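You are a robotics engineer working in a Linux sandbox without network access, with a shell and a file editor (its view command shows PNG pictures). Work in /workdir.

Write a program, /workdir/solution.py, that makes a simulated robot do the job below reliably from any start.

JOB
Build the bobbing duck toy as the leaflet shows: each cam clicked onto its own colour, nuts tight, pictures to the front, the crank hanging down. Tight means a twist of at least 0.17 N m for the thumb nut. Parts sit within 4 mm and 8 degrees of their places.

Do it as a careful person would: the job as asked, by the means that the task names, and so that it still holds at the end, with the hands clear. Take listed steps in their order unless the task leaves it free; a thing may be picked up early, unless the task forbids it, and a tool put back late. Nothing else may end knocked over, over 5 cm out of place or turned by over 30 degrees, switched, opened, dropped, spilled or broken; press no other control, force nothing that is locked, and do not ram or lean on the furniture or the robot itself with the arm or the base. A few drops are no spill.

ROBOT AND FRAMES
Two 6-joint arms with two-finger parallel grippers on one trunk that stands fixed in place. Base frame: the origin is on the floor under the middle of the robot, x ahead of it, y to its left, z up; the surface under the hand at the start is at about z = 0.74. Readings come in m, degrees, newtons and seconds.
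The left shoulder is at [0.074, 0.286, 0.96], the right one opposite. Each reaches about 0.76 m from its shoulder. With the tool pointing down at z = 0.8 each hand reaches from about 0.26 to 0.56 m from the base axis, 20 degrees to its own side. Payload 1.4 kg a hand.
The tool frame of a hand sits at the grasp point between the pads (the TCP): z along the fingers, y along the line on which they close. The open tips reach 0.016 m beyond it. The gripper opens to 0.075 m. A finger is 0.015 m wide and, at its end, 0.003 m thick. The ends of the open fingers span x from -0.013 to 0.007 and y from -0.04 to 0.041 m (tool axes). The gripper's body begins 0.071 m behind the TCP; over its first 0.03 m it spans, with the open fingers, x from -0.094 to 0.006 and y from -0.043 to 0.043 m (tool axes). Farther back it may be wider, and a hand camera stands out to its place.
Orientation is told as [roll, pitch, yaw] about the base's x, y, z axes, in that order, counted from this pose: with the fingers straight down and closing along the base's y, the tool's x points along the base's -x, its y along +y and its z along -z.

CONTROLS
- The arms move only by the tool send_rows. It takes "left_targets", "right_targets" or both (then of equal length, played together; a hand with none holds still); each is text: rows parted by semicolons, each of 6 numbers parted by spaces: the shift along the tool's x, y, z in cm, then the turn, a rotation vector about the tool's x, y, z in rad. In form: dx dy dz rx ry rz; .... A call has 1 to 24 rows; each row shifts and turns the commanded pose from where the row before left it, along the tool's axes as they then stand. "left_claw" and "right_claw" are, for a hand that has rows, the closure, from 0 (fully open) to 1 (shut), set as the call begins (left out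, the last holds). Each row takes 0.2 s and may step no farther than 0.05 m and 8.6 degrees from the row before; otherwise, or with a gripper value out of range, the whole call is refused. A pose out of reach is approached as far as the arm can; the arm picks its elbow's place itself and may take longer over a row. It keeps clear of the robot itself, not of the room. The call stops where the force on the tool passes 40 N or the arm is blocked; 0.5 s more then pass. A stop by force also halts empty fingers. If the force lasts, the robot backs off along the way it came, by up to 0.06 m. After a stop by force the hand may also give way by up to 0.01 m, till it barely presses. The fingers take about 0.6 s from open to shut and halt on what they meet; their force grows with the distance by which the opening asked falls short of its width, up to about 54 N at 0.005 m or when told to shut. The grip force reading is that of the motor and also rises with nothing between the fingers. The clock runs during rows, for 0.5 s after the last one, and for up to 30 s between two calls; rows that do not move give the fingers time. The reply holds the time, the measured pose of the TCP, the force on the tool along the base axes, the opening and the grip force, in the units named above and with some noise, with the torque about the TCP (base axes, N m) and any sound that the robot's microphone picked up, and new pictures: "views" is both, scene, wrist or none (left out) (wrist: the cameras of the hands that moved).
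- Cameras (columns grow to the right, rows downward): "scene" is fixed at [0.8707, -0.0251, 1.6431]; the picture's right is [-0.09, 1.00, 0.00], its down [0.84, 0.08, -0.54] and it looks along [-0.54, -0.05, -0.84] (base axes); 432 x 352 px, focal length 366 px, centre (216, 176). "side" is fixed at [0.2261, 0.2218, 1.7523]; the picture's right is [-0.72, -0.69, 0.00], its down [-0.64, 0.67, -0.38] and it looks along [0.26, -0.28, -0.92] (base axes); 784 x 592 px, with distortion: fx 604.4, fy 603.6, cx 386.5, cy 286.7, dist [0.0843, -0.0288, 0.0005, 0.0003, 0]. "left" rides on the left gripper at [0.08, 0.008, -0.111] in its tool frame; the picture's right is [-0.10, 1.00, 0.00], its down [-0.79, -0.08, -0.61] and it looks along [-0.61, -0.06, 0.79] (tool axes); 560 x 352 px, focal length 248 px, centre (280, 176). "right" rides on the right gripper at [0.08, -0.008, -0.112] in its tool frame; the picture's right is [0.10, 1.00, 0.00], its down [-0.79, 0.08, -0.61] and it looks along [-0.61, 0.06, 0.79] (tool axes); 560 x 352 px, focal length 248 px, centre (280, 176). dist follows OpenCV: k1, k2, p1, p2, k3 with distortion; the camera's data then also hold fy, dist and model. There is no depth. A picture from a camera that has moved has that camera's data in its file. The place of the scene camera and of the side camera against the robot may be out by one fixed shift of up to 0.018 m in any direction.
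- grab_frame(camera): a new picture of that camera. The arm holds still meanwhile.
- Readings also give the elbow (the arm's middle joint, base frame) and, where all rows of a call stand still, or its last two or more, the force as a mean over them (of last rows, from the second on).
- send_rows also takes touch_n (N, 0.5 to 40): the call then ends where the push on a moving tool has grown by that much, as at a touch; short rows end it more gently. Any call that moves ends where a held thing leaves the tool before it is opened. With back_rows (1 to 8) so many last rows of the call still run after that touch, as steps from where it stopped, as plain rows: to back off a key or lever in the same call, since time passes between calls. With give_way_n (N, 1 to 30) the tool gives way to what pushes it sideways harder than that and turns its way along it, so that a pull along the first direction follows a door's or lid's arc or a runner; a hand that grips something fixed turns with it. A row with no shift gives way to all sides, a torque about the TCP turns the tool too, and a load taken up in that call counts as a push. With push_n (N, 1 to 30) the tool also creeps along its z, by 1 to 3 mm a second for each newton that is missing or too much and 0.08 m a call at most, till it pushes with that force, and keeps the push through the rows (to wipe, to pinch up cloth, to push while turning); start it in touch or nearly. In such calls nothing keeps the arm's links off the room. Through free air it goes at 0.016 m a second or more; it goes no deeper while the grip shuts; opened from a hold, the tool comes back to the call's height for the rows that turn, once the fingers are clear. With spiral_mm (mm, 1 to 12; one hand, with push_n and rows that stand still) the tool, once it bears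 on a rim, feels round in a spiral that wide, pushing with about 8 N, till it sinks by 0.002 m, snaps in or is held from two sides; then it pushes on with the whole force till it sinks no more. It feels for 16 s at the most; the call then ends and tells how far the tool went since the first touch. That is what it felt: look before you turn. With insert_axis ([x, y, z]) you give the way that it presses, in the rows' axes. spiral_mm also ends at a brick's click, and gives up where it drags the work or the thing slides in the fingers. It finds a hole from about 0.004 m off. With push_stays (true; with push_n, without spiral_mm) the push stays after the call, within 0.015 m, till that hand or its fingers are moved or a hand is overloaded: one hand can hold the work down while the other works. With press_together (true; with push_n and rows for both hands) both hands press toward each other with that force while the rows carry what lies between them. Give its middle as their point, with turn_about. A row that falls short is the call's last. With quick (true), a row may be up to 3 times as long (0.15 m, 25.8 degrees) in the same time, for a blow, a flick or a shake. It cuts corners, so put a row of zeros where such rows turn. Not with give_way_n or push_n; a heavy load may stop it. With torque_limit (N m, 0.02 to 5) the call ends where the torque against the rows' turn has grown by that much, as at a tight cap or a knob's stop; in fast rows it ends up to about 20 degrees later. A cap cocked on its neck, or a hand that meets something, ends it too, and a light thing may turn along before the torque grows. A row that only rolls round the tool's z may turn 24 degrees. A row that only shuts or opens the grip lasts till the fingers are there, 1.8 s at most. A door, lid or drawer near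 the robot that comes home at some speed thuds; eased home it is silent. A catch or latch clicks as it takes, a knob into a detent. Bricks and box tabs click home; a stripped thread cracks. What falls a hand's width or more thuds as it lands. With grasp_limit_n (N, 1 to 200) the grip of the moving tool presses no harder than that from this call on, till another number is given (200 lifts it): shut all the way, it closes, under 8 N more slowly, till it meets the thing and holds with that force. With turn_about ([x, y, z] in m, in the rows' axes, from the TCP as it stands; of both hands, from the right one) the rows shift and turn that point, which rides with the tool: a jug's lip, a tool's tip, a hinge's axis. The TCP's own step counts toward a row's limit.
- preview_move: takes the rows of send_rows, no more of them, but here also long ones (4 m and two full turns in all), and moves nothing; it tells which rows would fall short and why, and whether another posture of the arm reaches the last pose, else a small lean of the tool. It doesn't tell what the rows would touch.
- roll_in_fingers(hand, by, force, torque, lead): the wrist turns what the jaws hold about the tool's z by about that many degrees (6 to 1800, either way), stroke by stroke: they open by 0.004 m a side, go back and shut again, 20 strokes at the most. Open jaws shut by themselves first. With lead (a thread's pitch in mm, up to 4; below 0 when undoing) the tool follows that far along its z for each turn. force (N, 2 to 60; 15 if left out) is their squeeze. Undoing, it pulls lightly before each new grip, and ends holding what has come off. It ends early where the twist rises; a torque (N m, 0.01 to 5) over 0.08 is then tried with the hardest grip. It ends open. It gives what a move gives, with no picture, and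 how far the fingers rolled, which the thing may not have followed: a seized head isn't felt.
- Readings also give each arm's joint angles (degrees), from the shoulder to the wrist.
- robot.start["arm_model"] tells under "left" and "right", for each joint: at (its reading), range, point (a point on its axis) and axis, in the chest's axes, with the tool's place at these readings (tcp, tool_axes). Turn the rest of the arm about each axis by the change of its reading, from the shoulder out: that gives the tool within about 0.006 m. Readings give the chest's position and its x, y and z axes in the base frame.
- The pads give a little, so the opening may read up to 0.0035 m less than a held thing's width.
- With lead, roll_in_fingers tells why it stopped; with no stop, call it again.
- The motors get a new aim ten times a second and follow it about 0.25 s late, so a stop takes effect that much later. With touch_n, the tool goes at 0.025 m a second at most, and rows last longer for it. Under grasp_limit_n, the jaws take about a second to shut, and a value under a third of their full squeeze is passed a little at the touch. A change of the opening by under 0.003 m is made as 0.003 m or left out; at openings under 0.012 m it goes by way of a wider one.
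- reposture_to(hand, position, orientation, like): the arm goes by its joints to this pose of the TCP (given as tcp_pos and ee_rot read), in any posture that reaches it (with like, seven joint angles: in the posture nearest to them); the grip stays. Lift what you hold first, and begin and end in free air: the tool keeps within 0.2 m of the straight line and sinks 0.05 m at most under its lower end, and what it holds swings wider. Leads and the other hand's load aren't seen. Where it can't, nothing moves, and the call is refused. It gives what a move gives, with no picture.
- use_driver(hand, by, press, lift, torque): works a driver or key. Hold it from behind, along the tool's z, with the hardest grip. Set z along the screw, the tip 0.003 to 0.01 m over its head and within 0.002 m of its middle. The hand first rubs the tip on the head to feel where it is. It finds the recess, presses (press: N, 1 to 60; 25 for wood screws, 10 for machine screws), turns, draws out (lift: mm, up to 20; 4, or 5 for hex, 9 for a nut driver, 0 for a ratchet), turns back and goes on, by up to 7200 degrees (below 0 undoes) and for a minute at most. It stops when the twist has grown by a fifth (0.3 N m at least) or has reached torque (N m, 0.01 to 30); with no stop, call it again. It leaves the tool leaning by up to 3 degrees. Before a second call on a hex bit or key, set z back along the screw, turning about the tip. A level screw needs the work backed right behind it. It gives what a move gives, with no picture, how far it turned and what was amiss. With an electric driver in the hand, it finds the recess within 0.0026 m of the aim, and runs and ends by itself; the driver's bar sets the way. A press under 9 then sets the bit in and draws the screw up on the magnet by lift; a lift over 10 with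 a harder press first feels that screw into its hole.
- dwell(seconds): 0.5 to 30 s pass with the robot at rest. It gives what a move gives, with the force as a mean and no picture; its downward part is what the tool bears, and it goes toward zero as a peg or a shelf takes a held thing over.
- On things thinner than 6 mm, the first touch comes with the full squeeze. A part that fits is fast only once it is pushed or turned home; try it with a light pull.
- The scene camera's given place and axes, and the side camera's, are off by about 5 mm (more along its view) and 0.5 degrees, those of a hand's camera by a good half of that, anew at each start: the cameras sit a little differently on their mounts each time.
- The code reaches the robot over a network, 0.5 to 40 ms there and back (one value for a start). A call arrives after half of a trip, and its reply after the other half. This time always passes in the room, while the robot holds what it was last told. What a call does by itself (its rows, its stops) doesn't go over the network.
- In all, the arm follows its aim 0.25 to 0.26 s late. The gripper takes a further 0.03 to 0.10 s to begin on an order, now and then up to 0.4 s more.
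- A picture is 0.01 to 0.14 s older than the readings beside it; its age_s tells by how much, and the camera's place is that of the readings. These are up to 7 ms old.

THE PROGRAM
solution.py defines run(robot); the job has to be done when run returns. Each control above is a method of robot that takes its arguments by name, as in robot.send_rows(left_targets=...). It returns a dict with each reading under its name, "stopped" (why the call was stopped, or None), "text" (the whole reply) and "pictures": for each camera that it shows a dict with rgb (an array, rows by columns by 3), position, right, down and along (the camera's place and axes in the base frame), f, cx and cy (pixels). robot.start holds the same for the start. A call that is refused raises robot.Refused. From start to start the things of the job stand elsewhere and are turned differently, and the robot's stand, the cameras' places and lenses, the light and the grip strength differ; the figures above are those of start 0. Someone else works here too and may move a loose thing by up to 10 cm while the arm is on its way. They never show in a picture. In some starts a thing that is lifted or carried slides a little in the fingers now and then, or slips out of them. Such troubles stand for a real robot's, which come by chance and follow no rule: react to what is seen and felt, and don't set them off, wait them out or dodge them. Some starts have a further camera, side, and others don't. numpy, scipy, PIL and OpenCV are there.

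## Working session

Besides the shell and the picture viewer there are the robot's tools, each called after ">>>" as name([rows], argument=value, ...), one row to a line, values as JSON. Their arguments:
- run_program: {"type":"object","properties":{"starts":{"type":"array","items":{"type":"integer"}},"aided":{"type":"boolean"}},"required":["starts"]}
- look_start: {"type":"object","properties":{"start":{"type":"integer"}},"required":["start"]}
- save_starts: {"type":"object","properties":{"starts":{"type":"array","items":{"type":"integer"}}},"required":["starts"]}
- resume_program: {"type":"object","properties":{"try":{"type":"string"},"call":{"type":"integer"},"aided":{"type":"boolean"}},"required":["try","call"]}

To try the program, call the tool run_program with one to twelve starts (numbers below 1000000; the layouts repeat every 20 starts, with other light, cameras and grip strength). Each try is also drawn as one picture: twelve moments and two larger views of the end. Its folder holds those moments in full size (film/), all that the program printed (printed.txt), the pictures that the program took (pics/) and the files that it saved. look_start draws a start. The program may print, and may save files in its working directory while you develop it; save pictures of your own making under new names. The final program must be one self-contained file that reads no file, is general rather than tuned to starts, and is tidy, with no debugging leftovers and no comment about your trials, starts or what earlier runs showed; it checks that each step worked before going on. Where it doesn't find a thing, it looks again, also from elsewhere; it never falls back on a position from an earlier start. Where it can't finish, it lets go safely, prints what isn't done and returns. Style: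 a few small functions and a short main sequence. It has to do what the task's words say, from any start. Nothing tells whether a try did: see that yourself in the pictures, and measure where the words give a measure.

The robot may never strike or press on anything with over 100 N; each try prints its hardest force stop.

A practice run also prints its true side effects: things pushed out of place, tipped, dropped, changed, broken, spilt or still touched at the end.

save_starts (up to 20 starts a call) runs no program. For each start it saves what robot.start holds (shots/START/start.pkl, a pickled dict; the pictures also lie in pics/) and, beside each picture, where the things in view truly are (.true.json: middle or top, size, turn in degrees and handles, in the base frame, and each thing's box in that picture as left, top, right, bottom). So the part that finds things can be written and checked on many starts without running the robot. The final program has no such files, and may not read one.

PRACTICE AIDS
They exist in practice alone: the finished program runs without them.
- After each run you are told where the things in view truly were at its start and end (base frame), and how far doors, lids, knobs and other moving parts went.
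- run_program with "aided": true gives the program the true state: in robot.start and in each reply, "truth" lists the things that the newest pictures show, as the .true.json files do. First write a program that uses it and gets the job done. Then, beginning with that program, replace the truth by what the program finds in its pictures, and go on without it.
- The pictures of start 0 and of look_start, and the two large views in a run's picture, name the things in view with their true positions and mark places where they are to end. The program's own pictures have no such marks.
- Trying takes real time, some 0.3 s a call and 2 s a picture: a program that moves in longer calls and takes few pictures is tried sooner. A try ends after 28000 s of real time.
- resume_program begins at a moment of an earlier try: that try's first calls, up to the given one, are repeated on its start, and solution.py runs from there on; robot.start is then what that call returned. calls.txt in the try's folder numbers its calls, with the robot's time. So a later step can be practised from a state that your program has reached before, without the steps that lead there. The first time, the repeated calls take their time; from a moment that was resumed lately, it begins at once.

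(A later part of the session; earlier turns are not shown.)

```bash
cd /workdir && cat src/60_bench.py
```

```text
# --------------------------------------------------------------------- bench

ON_THE_MAT = covariance((1.5, 1.5, 0.1), (0.05, 0.05, 0.6))
PUSHED = 100 * ON_THE_MAT
RESTING = covariance((1.5, 1.5, 0.1), (0.25, 0.25, 3))
DISTURBED = covariance((5, 5, 1.5), (4, 4, 10))
SHOVED = covariance((12, 12, 0.1), (0.25, 0.25, 8))
HELD = covariance((0.5, 0.25, 0.5), (0.4, 0.8, 0.4))
ROLLED = covariance(0, (0, 1.5, 0))
SLIPPED = covariance((3, 0.3, 3), (0.7, 8, 0.7))
SETTLED = covariance(0.6, (1.5, 2, 1))
SLACK = {"deck": covariance((0.6, 0.6, 0.1), (0.05, 0.2, 0.3)), "nut": covariance((0.5, 0.5, 1.5), (1, 1, 5)),
         "rod": about(pose(28 * Z), covariance(0.3, 2)), "duck": about(pose(-38 * Z), covariance(0.4, 2))}
LEANING = about(pose(7 * Z), covariance((0.3, 0.3, 0.1), 1.5))
LOST = covariance(8, (3.5, 3.5, 2))


def greenness(rgb):
    rgb = np.asarray(rgb, np.float32)
    return np.clip(np.log((rgb[..., 1] + 10) / (rgb[..., 0] + 10)) / 0.2, -1, 1)


def best_of(scored, otherwise):
    return max(scored, key=lambda pair: pair[0], default=(0, otherwise))[1]


def upper_hull(heights, steepest):
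    """The lowest curve that lies over all the heights, bends only downwards and is nowhere too steep."""
    index = np.arange(len(heights))
    hull = (heights - steepest * np.abs(index[:, None] - index)).max(1)
    for i, j in itertools.combinations(index, 2):
        hull[i:j + 1] = np.maximum(hull[i:j + 1], np.interp(index[i:j + 1], (i, j), (hull[i], hull[j])))
    return hull


class Bench:
    """The two hands and what is known of the things before them."""

    def __init__(self, robot):
        self.calibration = Calibration()
        self.hands = left, right = [Hand(robot, side, self.calibration) for side in SIDE]
        left.partner, right.partner = right, left
        self.mat = Body("mat", Shape().box(np.mean(MAT_X), 0, np.ptp(MAT_X), np.ptp(MAT_Y), TABLE_TOP, 0, "mat"), np.eye(4))
        self.racks = Body("racks", racks_shape(), np.eye(4))
        self.leaflet = Body("leaflet", LEAFLET, np.eye(4))
        self.base = Body("base", base_shape(), np.eye(4))
        self.parts = kit_parts(self.base)

    def bodies(self):
        return [self.mat, self.racks, self.base] + [part for part in self.parts if part.pose is not None]

    def stand(self, shape):
        return Body("stand", shape, inverse(self.calibration.kit))

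    def relief(self, *without):
        return Relief([body for body in self.bodies() + [self.leaflet, self.stand(SHELF)] if body not in without])

    def mounted(self):
        return [part for part in self.parts if part.mounted]

    def holder(self, part):
        return next((hand for hand in self.hands if hand.held is part), None)

    def riders(self, body):
        return [rider for part in self.mounted() if part.parent is body for rider in (part, *self.riders(part))]

    def move(self, body, place):
        change = place @ inverse(body.pose)
        for mover in (body, *self.riders(body)):
            mover.pose = change @ mover.pose

    def shaft_angle(self, shaft):
        return np.degrees(rotvec(inverse(self.base.pose) @ shaft.pose)[1])

    def turn_shaft(self, shaft, degrees):
        self.move(shaft, pose(shaft.pose[:3, 3], self.base.pose[:3, :3] @ turn(Y, degrees)))

    # Looking

    def photo(self, hand):
        hand.send([hand.aim], views="wrist")
        return Photo(hand.reply["pictures"][hand.side], hand.tool() @ hand.mount)

    def fit_mount(self, hand, photo):
        """Finds from the fingers in a photo how the camera sits on the hand."""
        gripper = hand.bodies()
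        before, guess = photo.pose, Guess(photo, hand.mount_spread)
        if View(photo, self.bodies() + gripper).fit([guess], gripper[1:], 0.6, 3):
            hand.mount, hand.mount_spread = hand.mount @ inverse(before) @ photo.pose, guess.doubt * 4
        photo.pose = hand.tool() @ hand.mount

    def landmarks(self, view):
        """What tells where the toy stands: its base, with the deck where little of the base shows."""
        for bodies in ([self.base], [self.base] + [part for part in self.mounted() if part.kind == "deck"]):
            if view.shows(bodies, 45):
                return bodies
        return []

    def orient(self, hand, photo, lost=False):
        """Finds from a photo where the hand and the toy are: searches ever more widely, and at last asks for less."""
        gripper = hand.bodies()
        view = View(photo, [*self.bodies(), self.stand(STAND), *gripper])
        riders, toy = [photo, *gripper[1:]] + ([hand.held] if hand.held else []), self.landmarks(view)
        near = self.calibration.tool_spread(hand.side, hand.joints)
        far = about(pose(hand.tool()[2, 3] * Z), LOST)
        searches = [(near, ON_THE_MAT, 0.72, 2), (near, PUSHED, 0.72, 4),
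                    (far, ON_THE_MAT, 0.72, 12), (near, ON_THE_MAT, 0.55, 2)]
        for tool_spread, base_spread, least, tries in searches[2:3] if lost else searches:
            guesses = [Guess(gripper[0], tool_spread, riders), Guess(self.base, base_spread, self.mounted())]
            if view.fit(guesses if toy else guesses[:1], [self.mat, self.racks, *toy], least, tries):
                self.calibration.update(hand.side, hand.joints, gripper[0].pose, guesses[0].doubt)
                if toy and view.share(*toy) < 0.7:
                    view.fit([Guess(self.base, PUSHED, self.mounted())], toy, view.share(*toy) + 0.2, 6)
                return view
        raise Trouble(f"the {hand.side} camera does not make out the kit")

    def look(self, hand):
        view = self.orient(hand, self.photo(hand))
        if hand.held:
            self.check_grasp(hand, view)
        return view

    def check_grasp(self, hand, view):
        """Finds the held part between the fingers, where it may have slid."""
        part, pads = hand.held, hand.first_grasp @ pose(PAD)
        part.pose = kept = hand.tool() @ inverse(hand.first_grasp)
        guess = Guess(part, about(pads, HELD) + ROLLED * (part.kind in ("cam", "shaft", "deck")))
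        if view.shows([part], 15) and not (view.fit([guess], [part], 0.6) and guess.surprise() < 6):
            if not self.find_slip(hand, view) and likeness(view.drawing, part) < 0.7:
                self.find_swing(hand, view)
            if view.apart(part, kept) > 2.5:
                hand.grasp = hand.first_grasp = inverse(part.pose) @ hand.tool()
                raise Trouble(f"the {part.name} has slid in the fingers")
            part.pose = kept
        hand.grasp = inverse(part.pose) @ hand.tool()

    def find_slip(self, hand, view):
        """Finds a part that has slid out along the fingers, or has turned a little between the pads."""
        part, found = hand.held, []
        slides = [(slide, 2 * HELD, np.clip(view.share(part) + 0.1, 0.6, 0.7), 1) for slide in range(2, 15, 2)]
        for slide, spread, least, tries in slides + [(0, SLIPPED, 0.77, 8)]:
            part.pose = hand.tool() @ pose(slide * Z) @ inverse(hand.first_grasp)
            if view.fit([Guess(part, about(hand.first_grasp @ pose(PAD), spread))], [part], least, tries):
                found.append((view.found[part].sum() - 0.5 * len(view.found[part]), part.pose))
        part.pose = best_of(found, part.pose)
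        return bool(found)

    def find_swing(self, hand, view):
        """Finds a part that has swung round between the pads."""
        part, found = hand.held, []
        for angle in range(0, 360, 15):
            grasp = hand.first_grasp @ tilted(PAD, angle)
            part.pose = hand.tool() @ inverse(grasp)
            if view.fit([Guess(part, about(grasp @ pose(PAD), 2 * SLIPPED))], [part], 0.55, 2):
                found.append((view.share(part) + 0.3 * likeness(view.drawing, part), part.pose))
        if all(score < 0.75 for score, _ in found):
            raise Trouble(f"the {part.name} is not seen between the fingers")
        part.pose = best_of(found, None)

    def confirm(self, view, part, *spreads):
        """Fits a part to a view, over a wider spread if that does clearly better; false if it is not about there."""
        least, resting = 0.6, LEANING if part.kind == "rod" and not part.is_loose() else level(part, RESTING)
        for spread in spreads or (resting, level(part, DISTURBED)):
            guess = Guess(part, spread, self.riders(part))
            before = guess.state()
            if least < 0.9 and view.fit([guess], [part], least, 3) and likeness(view.drawing, part) > 0.4:
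                least = view.share(part) + 0.12
            else:
                guess.restore(before)
        return least > 0.6

    def centre(self, part):
        self.move(part, part.parent.pose @ part.homes()[0])

    def find_in_play(self, view, part):
        """Finds a mounted part within its play about where it belongs."""
        before = part.pose
        self.centre(part)
        found = view.fit([Guess(part, SLACK[part.kind], self.riders(part))], [part], 0.55, 3)
        if not found:
            self.move(part, before)
        return found

    def find_turn(self, view, shaft):
        """Finds how far the shaft has turned in its bearings, by the edges that turn with it."""
        angles, scores = np.arange(-42, 43, 3), []
        for angle in angles:
            self.turn_shaft(shaft, angle)
            view.redraw()
            sets = [Edges(view.drawing, body, 1, 1.5) for body in (shaft, *self.riders(shaft))]
            response = np.concatenate([edges.response[np.abs(edges.slopes(shaft.pose)[:, 4]) > 3, 2] for edges in sets])
            scores.append((response / (response + 15) - 0.3).sum() - abs(angle) / 20)
        weights = np.exp((scores - np.max(scores)) / 1.5) * (np.abs(angles - angles[np.argmax(scores)]) < 7)
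        angle = np.average(angles, weights=weights)
        self.turn_shaft(shaft, angle)
        return angle

    def find_shaft(self, view, shaft):
        self.confirm(view, shaft, covariance((0.4, 0.8, 0.1), (0.05, 5, 0.2)))
        self.find_turn(view, shaft)
        self.confirm(view, shaft, covariance((0.3, 0.6, 0.1), (0.05, 2, 0.2)))

    def candidates(self, view, part):
        """Poses from which a part may be found in a view, each with its spread and the least that must show of it.

        The deck is too large and too pale to be sighted by its colours, so it is tried all round where it was.
        """
        places = [place for matches in sightings(view.drawing, part) for _, place in matches] + [part.pose, part.rack]
        places += [part.home()] if part.parent in (self.base, *self.mounted()) else []
        last = part.last_seen if part.pose is None else part.pose
        shifts = itertools.product(range(-90, 91, 30), range(-90, 91, 30), [0]) if part.kind == "deck" else []
        return ([(place, 4 * RESTING, 10) for place in places if place is not None]
                + [(shifted(settled(part, last), shift), SHOVED, 150) for shift in shifts])

    def search(self, view, part):
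        """Looks all over a view for a part; what lay where it was thought to be is forgotten if it is found."""
        before, others = part.pose, [body for body in view.bodies if body is not part]
        view.redraw(others)
        found = []
        for part.pose, spread, least in self.candidates(view, part):
            view.redraw(others + [part])
            fits = view.shows([part], least) and view.fit([Guess(part, level(part, spread))], [part], 0.65)
            if fits and likeness(view.drawing, part) > 0.5:
                upright = part.pose[2, 2] > 0.9
                found.append((view.share(part) + 0.3 * face_likeness(view.drawing, part) + 0.05 * upright, part.pose))
        part.pose = best_of(found, before)
        view.redraw(others + [part] * (part.pose is not None))
        return bool(found)

    def match_mat(self, hand, photo):
        """Moves a photo's pose over the table to where the green of the mat matches best."""
        cell = 4
        spots = np.moveaxis(np.mgrid[-400:400:cell, -600:600:cell, 0:1], 0, -1)[:, :, 0]
        pixels = photo.project(spots)
        seen = (apply(inverse(photo.pose), spots)[..., 2] > NEAR) & (np.abs(pixels - photo.centre) < photo.centre).all(-1)
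        ground = greenness(photo.colours(pixels)) * seen * (Drawing(photo, hand.bodies()).face_at(pixels) == 0)
        plan = np.full(MAP_SIZE, -1, np.float32)
        for _, outline, paint in upward_faces(self.bodies()):
            cv2.fillPoly(plan, [outline], float(greenness(PAINTS[paint])), shift=4)
        plan = plan[::cell, ::cell]
        plan[np.abs(spots[..., 0] + 10) > 200] = plan[np.abs(spots[..., 1]) > 430] = 0
        padded = np.pad(ground.astype(np.float32), 60)
        matches = []
        for yaw in range(-30, 31, 2):
            turned = cv2.warpAffine(plan, cv2.getRotationMatrix2D((150, 100), yaw, 1), plan.shape[::-1])
            _, score, _, (j, i) = cv2.minMaxLoc(cv2.matchTemplate(padded, turned, cv2.TM_CCORR))
            matches.append((score, (i - 60) * cell, (j - 60) * cell, yaw))
        _, x, y, yaw = max(matches)
        return pose((x, y, 0), turn(Z, yaw))

    def find_kit(self, hand):
        """Finds the kit in this hand's camera, from one place after another."""
        for x, y in ((320, 150), (300, 60), (340, 250), (280, 200)):
            place = pose((x, y * SIDE[hand.side], 950), turn(Y, -8) @ POINTING_DOWN)
            hand.follow(joint_steps(hand.joints, joints_for(hand.side, place)))
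            photo = self.photo(hand)
            self.fit_mount(hand, photo)
            tool = inverse(self.match_mat(hand, photo)) @ hand.tool()
            self.calibration.update(hand.side, hand.joints, tool, self.calibration.tool_spread(hand.side, hand.joints) * 0.9)
            photo.pose = hand.tool() @ hand.mount
            with contextlib.suppress(Trouble):
                return self.orient(hand, photo, lost=True)
        raise Trouble("the kit was not found")

    # Moving

    def way_out(self, hand, tool, relief):
        """The nearest pose with room all round, along a straight way that never gets tighter."""
        points = apply(tool, hand.cloud())
        first = relief.clearance(points)
        best, shift = (first, 0), np.zeros(3)
        for direction in WAYS_OUT:
            room = first
            for distance in range(5, 200, 5):
                cost = distance * (1 if direction is Z else 1.6)
                before, room = room, relief.clearance(points + distance * direction)
                if (ROOMY, -cost) <= best or room < before or hand.leeway(shifted(tool, distance * direction)) < -1:
                    break
                if (room, -cost) > best:
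                    best, shift = (room, -cost), distance * direction
        return shifted(tool, shift)

    def way_over(self, hand, start, end, relief):
        """Joint angles that lead up from the start, over everything in between, and down to the end."""
        route = [start] + joint_steps(start, end, 1.5)
        lifts = np.zeros(len(route))
        for _ in range(6):
            path = [raised(hand.side, joints, lift) for joints, lift in zip(route, lifts)]
            tools = [shifted(self.calibration.tool(hand.side, joints), -HEADROOM * Z) for joints in path]
            short = [relief.shortfall(apply(tool, hand.cloud()), ROOMY) for tool in tools]
            if max(short) < 1:
                break
            lifts = upper_hull(lifts + np.maximum(short, 0), 10)
        rise, sink = ([raised(hand.side, route[k], lift) for lift in np.arange(0, lifts[k], 15)] for k in (0, -1))
        return rise + path + sink[::-1], (len(rise), len(rise) + len(path) - 1)

    def travel(self, hand, joints, relief):
        """Moves out of where the hand is, and over everything to the joint angles."""
        out = self.way_out(hand, hand.tool(), relief)
        leaving = [hand.joints] + [hand.joints_at(tool) for tool in between(hand.tool(), out, 8)]
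        path, corners = self.way_over(hand, leaving[-1], joints, relief)
        corners = [len(leaving) + i for i in (0, *corners)]
        hand.sag = hand.sag / 2
        if not hand.follow(thinned(hand.side, leaving + path, corners)):
            raise Trouble(f"the {hand.side} arm was stopped: {hand.reply['stopped'] or 'out of reach'}")
        if not hand.in_step:
            hand.take_up_command()

    def come_near(self, hand, target):
        """Brings a hand to the nearest roomy place by a target, and tells where that lies from the target."""
        for other in self.hands:
            if other is not hand:
                self.park(other)
        relief = self.relief(hand.held)
        roomy = self.way_out(hand, target, relief)
        self.travel(hand, hand.joints_at(roomy), relief)
        return (roomy - target)[:3, 3]

    def park(self, hand):
        rest = joints_for(hand.side, pose((300, 420 * SIDE[hand.side], 990), turn(Y, -10) @ POINTING_DOWN))
        if np.abs(hand.joints - rest).max() > 0.1:
            self.travel(hand, rest, self.relief(hand.held))
```

```bash
cd /workdir && cat src/65_plans.py src/70_handling.py
```

```text
# --------------------------------------------------------------------- plans

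PARTING = 5.0
ANGLES = range(0, 360, 5)
LEANS = (0, 1, -1, 2, -2)
SLACKS = (0, 1, 2.5)


def opening_for(width):
    return min(width + 14, 66)


class Place:
    """Where a part is to be put: a pose that rides on a body, and how far the part slides in there."""

    def __init__(self, body, offset, depth, merit=1.0):
        self.body, self.offset, self.depth, self.merit = body, offset, depth, merit

    def pose(self, height=0.0, aside=(0, 0)):
        return self.body.pose @ pose((*aside, height)) @ self.offset

    def height(self, part):
        return (inverse(self.body.pose) @ part.pose)[2, 3] - self.offset[2, 3]


def goals(part):
    """Where a part is let go: cards before the toy are only set in, leaning away from it, and nuts on their thread."""
    if part.kind in ("bulrush", "frog"):
        return [Place(part.parent, part.goal @ pose(height * Z) @ tilted(-TAB * Z, -lean), TAB - height, merit)
                for height, lean, merit in ((6, 3, 1.0), (8, 7, 0.8), (10, 10, 0.5))]
    short = THREAD * (part.kind == "nut")
    return [Place(part.parent, shifted(home, short * Z), part.depth - short) for home in part.homes()]


class Plan:
    """One move of a part: the hand, its pose on the part, how wide it shuts and opens, the place, and if that is the goal."""

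    def __init__(self, hand, grasp, width, opening, place, last):
        self.hand, self.grasp, self.width, self.opening, self.place, self.last = hand, grasp, width, opening, place, last


def rings(part, grips):
    """For each grip and either way round: a grasp to turn about its closing line, width, opening, cost and merit."""
    for (rank, (point, closing, width)), sign in itertools.product(enumerate(grips + part.makeshift), (1, -1)):
        across = sign * np.array(closing, float)
        along = (across * across[2] - Z) / np.linalg.norm(across * across[2] - Z)
        pads = pose(point, np.c_[np.cross(across, along), across, along])
        x, y, z = apply(inverse(pads), cloud_of(part.shape)).T
        opening = opening_for(max(width, 2 * np.abs(y[np.hypot(x, z) < 25]).max()))
        yield pads @ pose(-PAD), width, opening, 2 * min(rank, 3) * (part.kind != "nut"), 1 if rank < len(grips) else 0.3


class Planner:
    """Rates all the ways in which either hand can hold a part, and finds a way for it to its goal."""

    def __init__(self, bench, part, grips=None):
        self.bench, self.part, self.holder, self.slack = bench, part, bench.holder(part), 0
        self.surroundings = bench.relief(part, bench.mat)
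        grasps = [(grasp @ tilted(PAD, angle) @ pose(-shallow * Z), width, opening, cost + 1.5 * shallow, merit)
                  for grasp, width, opening, cost, merit in rings(part, grips or part.grips)
                  for shallow in ((0,) if part.kind == "deck" else (0, 3.5)) for angle in ANGLES]
        if self.holder:
            width = self.holder.held_width + 1
            merit = min(grasps, key=lambda grasp: abs(grasp[1] - width))[-1]
            grasps[:0] = [(self.holder.grasp @ tilted(PAD, angle), width, opening_for(width), 0, merit) for angle in ANGLES]
        self.grasps, self.widths, self.openings, self.costs, self.merits = (np.array(column) for column in zip(*grasps))

    def rate(self, place, openings, rise, least_room=1, most_lean=63):
        """For each hand and grasp, how much reach and room there is with the part in a pose: from nought to one."""
        tools = place @ self.grasps
        leeway = np.min([[hand.leeway(shifted(tools, lift * Z)) for hand in self.bench.hands] for lift in (0, rise)], axis=0)
        lean = np.degrees(np.arccos(-tools[:, 2, 2].clip(-1, 1)))
        possible = (leeway > -self.slack) & (lean < most_lean)
        room, least_room = np.zeros(possible.shape), max(least_room - self.slack, 0)
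        for i in np.flatnonzero(possible.any(0)):
            points = gripper_cloud(round(openings[i]))
            room[:, i] = self.surroundings.clearance(apply(tools[i], points))
            if room[0, i] >= least_room and (self.bench.calibration.kit @ tools[i])[0, 3] < SHELF_FRONT + 200:
                possible[:, i] &= [hand.allowed(tools[i], points, self.slack) for hand in self.bench.hands]
        rating = 20 + leeway.clip(-3, 8) + 7.5 * np.sqrt(room.clip(0, 5) / 5) + 0.15 * room - 0.06 * lean - self.costs
        return rating / 38 * self.merits * (possible & (room >= least_room))

    def rate_taking(self, place, least_room=1):
        return self.rate(place, self.openings, 25, least_room)

    def rate_putting(self, place):
        if not place.depth:
            return self.rate(place.pose(), self.widths + PARTING, 8, 3)
        rating = self.rate(place.pose(), self.widths + PARTING, place.depth + 8, most_lean=35 if self.part.kind == "cam" else 63)
        for tilt in (-20, -10, 10) if self.part.kind == "cam" else ():
            entering = place.body.pose @ pose(rotation=turn(Y, tilt)) @ pose((place.depth - 10) * Z) @ place.offset
            rating *= np.where(self.rate(entering, self.widths, 15) > 0, 1, 0.6)
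        return rating * place.merit * (self.merits == 1)

    def rate_dropping(self, place):
        """As for putting, but a stout part may also be let go leaning a little: ratings for each of its leans."""
        ratings = self.rate_putting(place).reshape(2, -1, len(ANGLES))
        leans = LEANS if self.part.kind in ("cam", "duck", "nut") else LEANS[:1]
        return np.array([np.roll(ratings, -steps, 2).reshape(2, -1) * 0.7 ** abs(steps) for steps in leans])

    def leaning(self, place, hand, i):
        """A place on the mat, leaning as far as a grasp needs it to."""
        level = i - i % len(ANGLES) + (i + LEANS[self.rate_dropping(place)[:, hand, i].argmax()]) % len(ANGLES)
        offset = place.offset @ self.grasps[level] @ inverse(self.grasps[i])
        return Place(place.body, shifted(offset, -apply(offset, self.part.shape.corners)[:, 2].min() * Z), 0)

    def mat_stops(self):
        """The places on the mat where the part could be put down no less upright than it is, and squarely if that will do."""
        rests = [rest for rest in resting_poses(self.part) if rest[2, 2] > self.part.pose[2, 2] - 0.7
                 and (abs(rest[2, 2] - round(rest[2, 2])) < 0.002 or self.slack == SLACKS[-1])]
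        for spot, rest, yaw in itertools.product(self.surroundings.free_spots(), rests, range(0, 360, 30)):
            place = Place(self.bench.mat, pose((*spot, 0), turn(Z, yaw)) @ rest, 0)
            if self.surroundings.clearance(apply(place.pose(), cloud_of(self.part.shape)) * (1, 1, 0) + 14 * Z) >= ROOMY:
                yield place

    def stops(self):
        """Where the part could be taken anew: in its twin's slot, or on the mat if it is loose or nothing else will do."""
        twins = [twin for twin in self.bench.parts if twin.kind == self.part.kind == "cheek" and twin is not self.part]
        places = [place for twin in twins if not twin.mounted for place in goals(twin)]
        places += self.mat_stops() if self.part.is_loose() or self.slack == SLACKS[-1] else []
        return [(place, self.rate_taking(place.pose(), 3), self.rate_dropping(place).max(0)) for place in places]

    def rate_starting(self):
        """How well each hand can have the part in each grasp to begin with, for each of its symmetries."""
        if self.holder:
            starts = np.zeros((1, 2, len(self.grasps)))
            starts[0, self.bench.hands.index(self.holder), 0] = 1
            return starts
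        poses = np.array([self.part.pose @ symmetry for symmetry in self.part.symmetries])
        starts = np.array([self.rate_taking(place) for place in poses])
        for tool in self.part.vain_tries:
            alike = np.einsum("snij,ij->sn", (poses[:, None] @ self.grasps)[..., :3, :3], tool[:3, :3]) > 2.7
            starts *= np.where(alike, 0.5, 1)[:, None]
        return starts

    def first_move(self):
        """The first move of the shortest way to the goal, if any; a loose part that will not go in is to be taken anew."""
        fewest = int(self.holder is not None and self.holder.retries > 1 and self.part.is_loose())
        starts, ends, stops = self.rate_starting(), [(place, self.rate_putting(place)) for place in goals(self.part)], None
        for count in range(5):
            if count:
                stops = stops or self.stops()
                onward = np.max([rating for _, rating in ends], axis=0)
                ends = [(place, putting * (taking * onward).max()) for place, taking, putting in stops] or ends
            ratings = np.array([starts.max(0) * rating for _, rating in ends])
            if ratings.max() > 0 and count >= fewest:
                end, hand, i = np.unravel_index(ratings.argmax(), ratings.shape)
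                self.part.pose = self.part.pose @ self.part.symmetries[starts[:, hand, i].argmax()]
                place = ends[end][0] if ends[end][0].depth else self.leaning(ends[end][0], hand, i)
                return Plan(self.bench.hands[hand], self.grasps[i], self.widths[i], self.openings[i], place, count == 0)
        return None

    def plan(self):
        """Makes do with ever less room and reach until there is a way."""
        for self.slack in SLACKS:
            if plan := self.first_move():
                return plan
        if not self.holder and self.part.is_loose():
            self.part.lose()
        raise Trouble(f"no way was found to carry the {self.part.name}")
# ------------------------------------------------------------------ handling

HOVER, HOME, ROOMY_DECK = 2.5, 1.8, -114
PECKS = np.array([(0, 0), (0, 0), (1.3, 0), (-1.3, 0), (0, 0.9), (0, -0.9), (2.6, 0), (-2.6, 0), (0, 0),
                  (1.3, 1.3), (-1.3, -1.3), (1.3, -1.3), (-1.3, 1.3), (3.9, 0), (-3.9, 0), (0, 2), (0, -2),
                  (2.6, 2), (-2.6, -2), (2.6, -2), (-2.6, 2)])
ENTRIES = {"shaft": 8, "cam": 6.5, **dict.fromkeys(CARDS, 4)}
PUSHES = {"cam": (3, 6), "nut": (4,), "cheek": (8, 15, 22), "duck": (4, 8, 15), **dict.fromkeys(CARDS, (2,))}


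def approach(bench, hand, target, watch, gap):
    """Comes to within a gap of a target, which may shift with each look."""
    way = bench.come_near(hand, target())
    length = np.linalg.norm(way)
    watch(bench.look(hand))
    hand.settle(shifted(target(), way), within=2.5, tries=3)
    for left in [length / 2] * int(length > 50) + [min(gap, length)]:
        hand.line(shifted(target(), way * left / max(length, 1)), 8)
        watch(bench.look(hand))


def close_in(hand, target):
    """Settles the open fingers round something that they are to grip."""
    for tries in (3, 1, 1, 1):
        hand.settle(target, within=1.1, tries=tries)
        if np.linalg.norm(hand.miss(target, PAD)[0]) < 3.5:
            return
    raise Trouble(f"the {hand.side} hand did not get to its grip")


def watch_over(bench, view, part):
    """Makes sure, where a part is in sight, that it lies as it was thought to."""
    if part.mounted:
        bench.find_in_play(view, part)
    elif view.shows([part], 25) and not bench.confirm(view, part):
        if bench.search(view, part):
            del part.vain_tries[-1:]
        else:
            part.lose()
        raise Trouble(f"the {part.name} is not where it was")


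def take(bench, part, plan):
    """Grips a part and lifts it; the try counts as vain until the fingers hold it."""
    hand = plan.hand
    part.vain_tries.append(part.pose @ plan.grasp)
    hand.set_opening(plan.opening)
    approach(bench, hand, lambda: part.pose @ plan.grasp, lambda view: watch_over(bench, view, part), 5)
    hand.line(part.pose @ plan.grasp, 3)
    close_in(hand, part.pose @ plan.grasp)
    hand.set_opening(0)
    if not max(plan.width - 4.5, 0.3) < hand.width < plan.width + 2:
        hand.set_opening(plan.opening)
        part.lose()
        raise Trouble(f"the {part.name} was missed")
    hand.hold(part, plan.grasp)
    hand.line(shifted(hand.tool(), 22 * Z), 5)


def is_hemmed_in(bench, deck):
    """Whether the deck lies too near the robot's stand or the toy to be gripped."""
    askew = deck.pose[0, 3] - ROOMY_DECK
    return 7 < abs(askew) and askew < 30 and not Planner(bench, deck).rate_taking(deck.pose).any()


def draw_out(bench, deck):
    """Drags the deck by a fingertip in its far slot to midway between the robot's stand and the toy."""
    leanings = [turn(Y, 20) @ turn(Z, heading) @ POINTING_DOWN for heading in (90, -90)]
    tips = [TIP + 8.5 * np.sign(leaning[0, 1]) * Y for leaning in leanings]
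    touches = [(pose((19, 0, DECK_TOP - DECK_BOTTOM), leaning) @ pose(-tip), tip) for leaning, tip in zip(leanings, tips)]
    hand, (touch, tip) = max(itertools.product(bench.hands, touches), key=lambda pair: pair[0].leeway(deck.pose @ pair[1][0]))
    hand.set_opening(14)
    approach(bench, hand, lambda: deck.pose @ touch, lambda view: watch_over(bench, view, deck), 5)
    hand.settle(deck.pose @ touch @ pose(-3 * Z), tip)
    hand.line(deck.pose @ touch @ pose(5 * Z), 2)
    start, way = hand.tool(), (ROOMY_DECK - deck.pose[0, 3]) * X
    end = shifted(start, way)
    hand.line(end, 3, weight=2)
    for pull in range(1, 8):
        if hand.miss(end, tip)[0][0] * np.sign(way[0]) > 4:
            hand.push(end, pull * np.sign(way) - 2 * Z, tip)
    hand.relax()
    deck.pose = shifted(deck.pose, -hand.miss(start, tip)[0][0] * X)
    hand.line(hand.tool() @ pose(-40 * Z), 6)
    bench.search(bench.look(hand), deck)


def press(hand, place, force, rocking=(0, 0, 0)):
    """Pushes the held part on its way into a place, and tells how far it still has to go."""
    part, tip = hand.held, inverse(hand.grasp)[:3, 3]
    way = -place.body.pose[:3, 2]
    target = pose(part.pose[:3, 3] + way * np.clip(place.height(part), 0, 8), place.pose()[:3, :3])
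    hand.push(nudged(target, np.r_[0, 0, 0, np.radians(rocking)]) @ hand.grasp, force * way, tip)
    return place.height(part)


def within_reach(hand, place, relief):
    """Whether the hand has reach and room to lower its part into a place."""
    tools = [place.pose(height) @ hand.grasp for height in (place.depth + HOVER, max(place.depth - 12, 0))]
    return all(hand.leeway(tool) > 0 and relief.clearance(apply(tool, gripper_cloud(round(hand.width)))) > 0 for tool in tools)


def tilted_seat(bench, hand, place):
    """A cam's seat as the cam comes at it: tilted, so that one foot finds the side of the seat first."""
    relief, angle = bench.relief(hand.held), bench.shaft_angle(place.body)
    tilts = np.array([10, -10, -16, 16, 22, 28]) * (-1 if angle > -8 else 1)
    for tilt in (*tilts, -angle):
        offset = pose(rotation=turn(Y, tilt)) @ pose(-(0.5 * np.sign(tilt) + 0.087 * tilt) * X)
        seat = Place(Body("seat", None, place.body.pose @ offset), place.offset, place.depth)
        if within_reach(hand, seat, relief):
            break
    return seat


def hook_on(bench, hand, seat, place, aside):
    """Lowers a tilted cam until both feet are past the top of its seat, and rights it as far as the hand can."""
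    hand.line(seat.pose(place.depth - 9.4, aside) @ hand.grasp, 0.8)
    if seat.height(hand.held) > place.depth - 4:
        return False
    relief = bench.relief(hand.held)
    for angle in np.linspace(bench.shaft_angle(place.body), bench.shaft_angle(seat.body), 5):
        bench.turn_shaft(place.body, angle)
        if within_reach(hand, place, relief):
            break
    hand.line(place.pose(place.depth - 12.4, aside) @ hand.grasp, 1.2)
    return True


def slide_in(hand, place, aside):
    """Lowers the held part from over its place, and pushes it home if it has entered."""
    part = hand.held
    entered = max(place.depth - ENTRIES.get(part.kind, 5.5), HOME)
    if place.height(part) > entered:
        hand.line(place.pose(entered - 2, aside) @ hand.grasp, 3)
    if place.height(part) > entered and press(hand, place, 2) > entered:
        return not place.depth
    height, before = place.height(part), np.inf
    while height > HOME and before - height > 4:
        hand.line(place.pose(max(height - 14, -3), aside) @ hand.grasp, 3)
        height, before = place.height(part), height
    for force in PUSHES.get(part.kind, (4, 8)):
        for rocking in ((0, 0, 0), (0, 1.5, 0), (0, -1.5, 0), (1.5, 0, 0), (-1.5, 0, 0)):
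            if press(hand, place, force, rocking) < HOME:
                return True
    return part.kind in CARDS


def put(bench, hand, place):
    """Brings the held part to a place and into it, feeling round for the way in."""
    onto_shaft, planned = hand.held.kind == "cam" and place.depth > 0, place.pose()

    def watch(view):
        if onto_shaft:
            bench.find_shaft(view, place.body)
        elif isinstance(place.body, Part):
            bench.find_in_play(view, place.body)
        if np.linalg.norm(difference(planned, place.pose())[:3]) > 9:
            raise Trouble("the toy has shifted")

    def entry():
        return tilted_seat(bench, hand, place) if onto_shaft else place

    def over(aside=(0, 0)):
        return entry().pose(place.depth + HOVER + 0.6 * onto_shaft, aside) @ hand.grasp

    approach(bench, hand, over, watch, 1)
    across = (inverse(place.body.pose) @ hand.tool())[:2, 1]
    for peck in PECKS @ [(across[1], -across[0]), across] / np.linalg.norm(across):
        aside = peck * ((0.2, 0.6) if onto_shaft else 1)
        hand.settle(over(aside), inverse(hand.grasp)[:3, 3])
        if (not onto_shaft or hook_on(bench, hand, entry(), place, aside)) and slide_in(hand, place, aside):
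            return
        hand.line(shifted(hand.tool(), hand.held.pose[:3, 2] * (place.depth + HOVER + 1.5 - place.height(hand.held))), 3)
        watch(bench.look(hand))
    raise Trouble(f"the {hand.held.name} does not go in")


def let_go(bench, hand):
    """Opens the fingers and draws back."""
    hand.relax()
    hand.held = None
    hand.set_opening(hand.width + 1 + PARTING)
    hand.line(bench.way_out(hand, hand.tool(), bench.relief()), 6)
```

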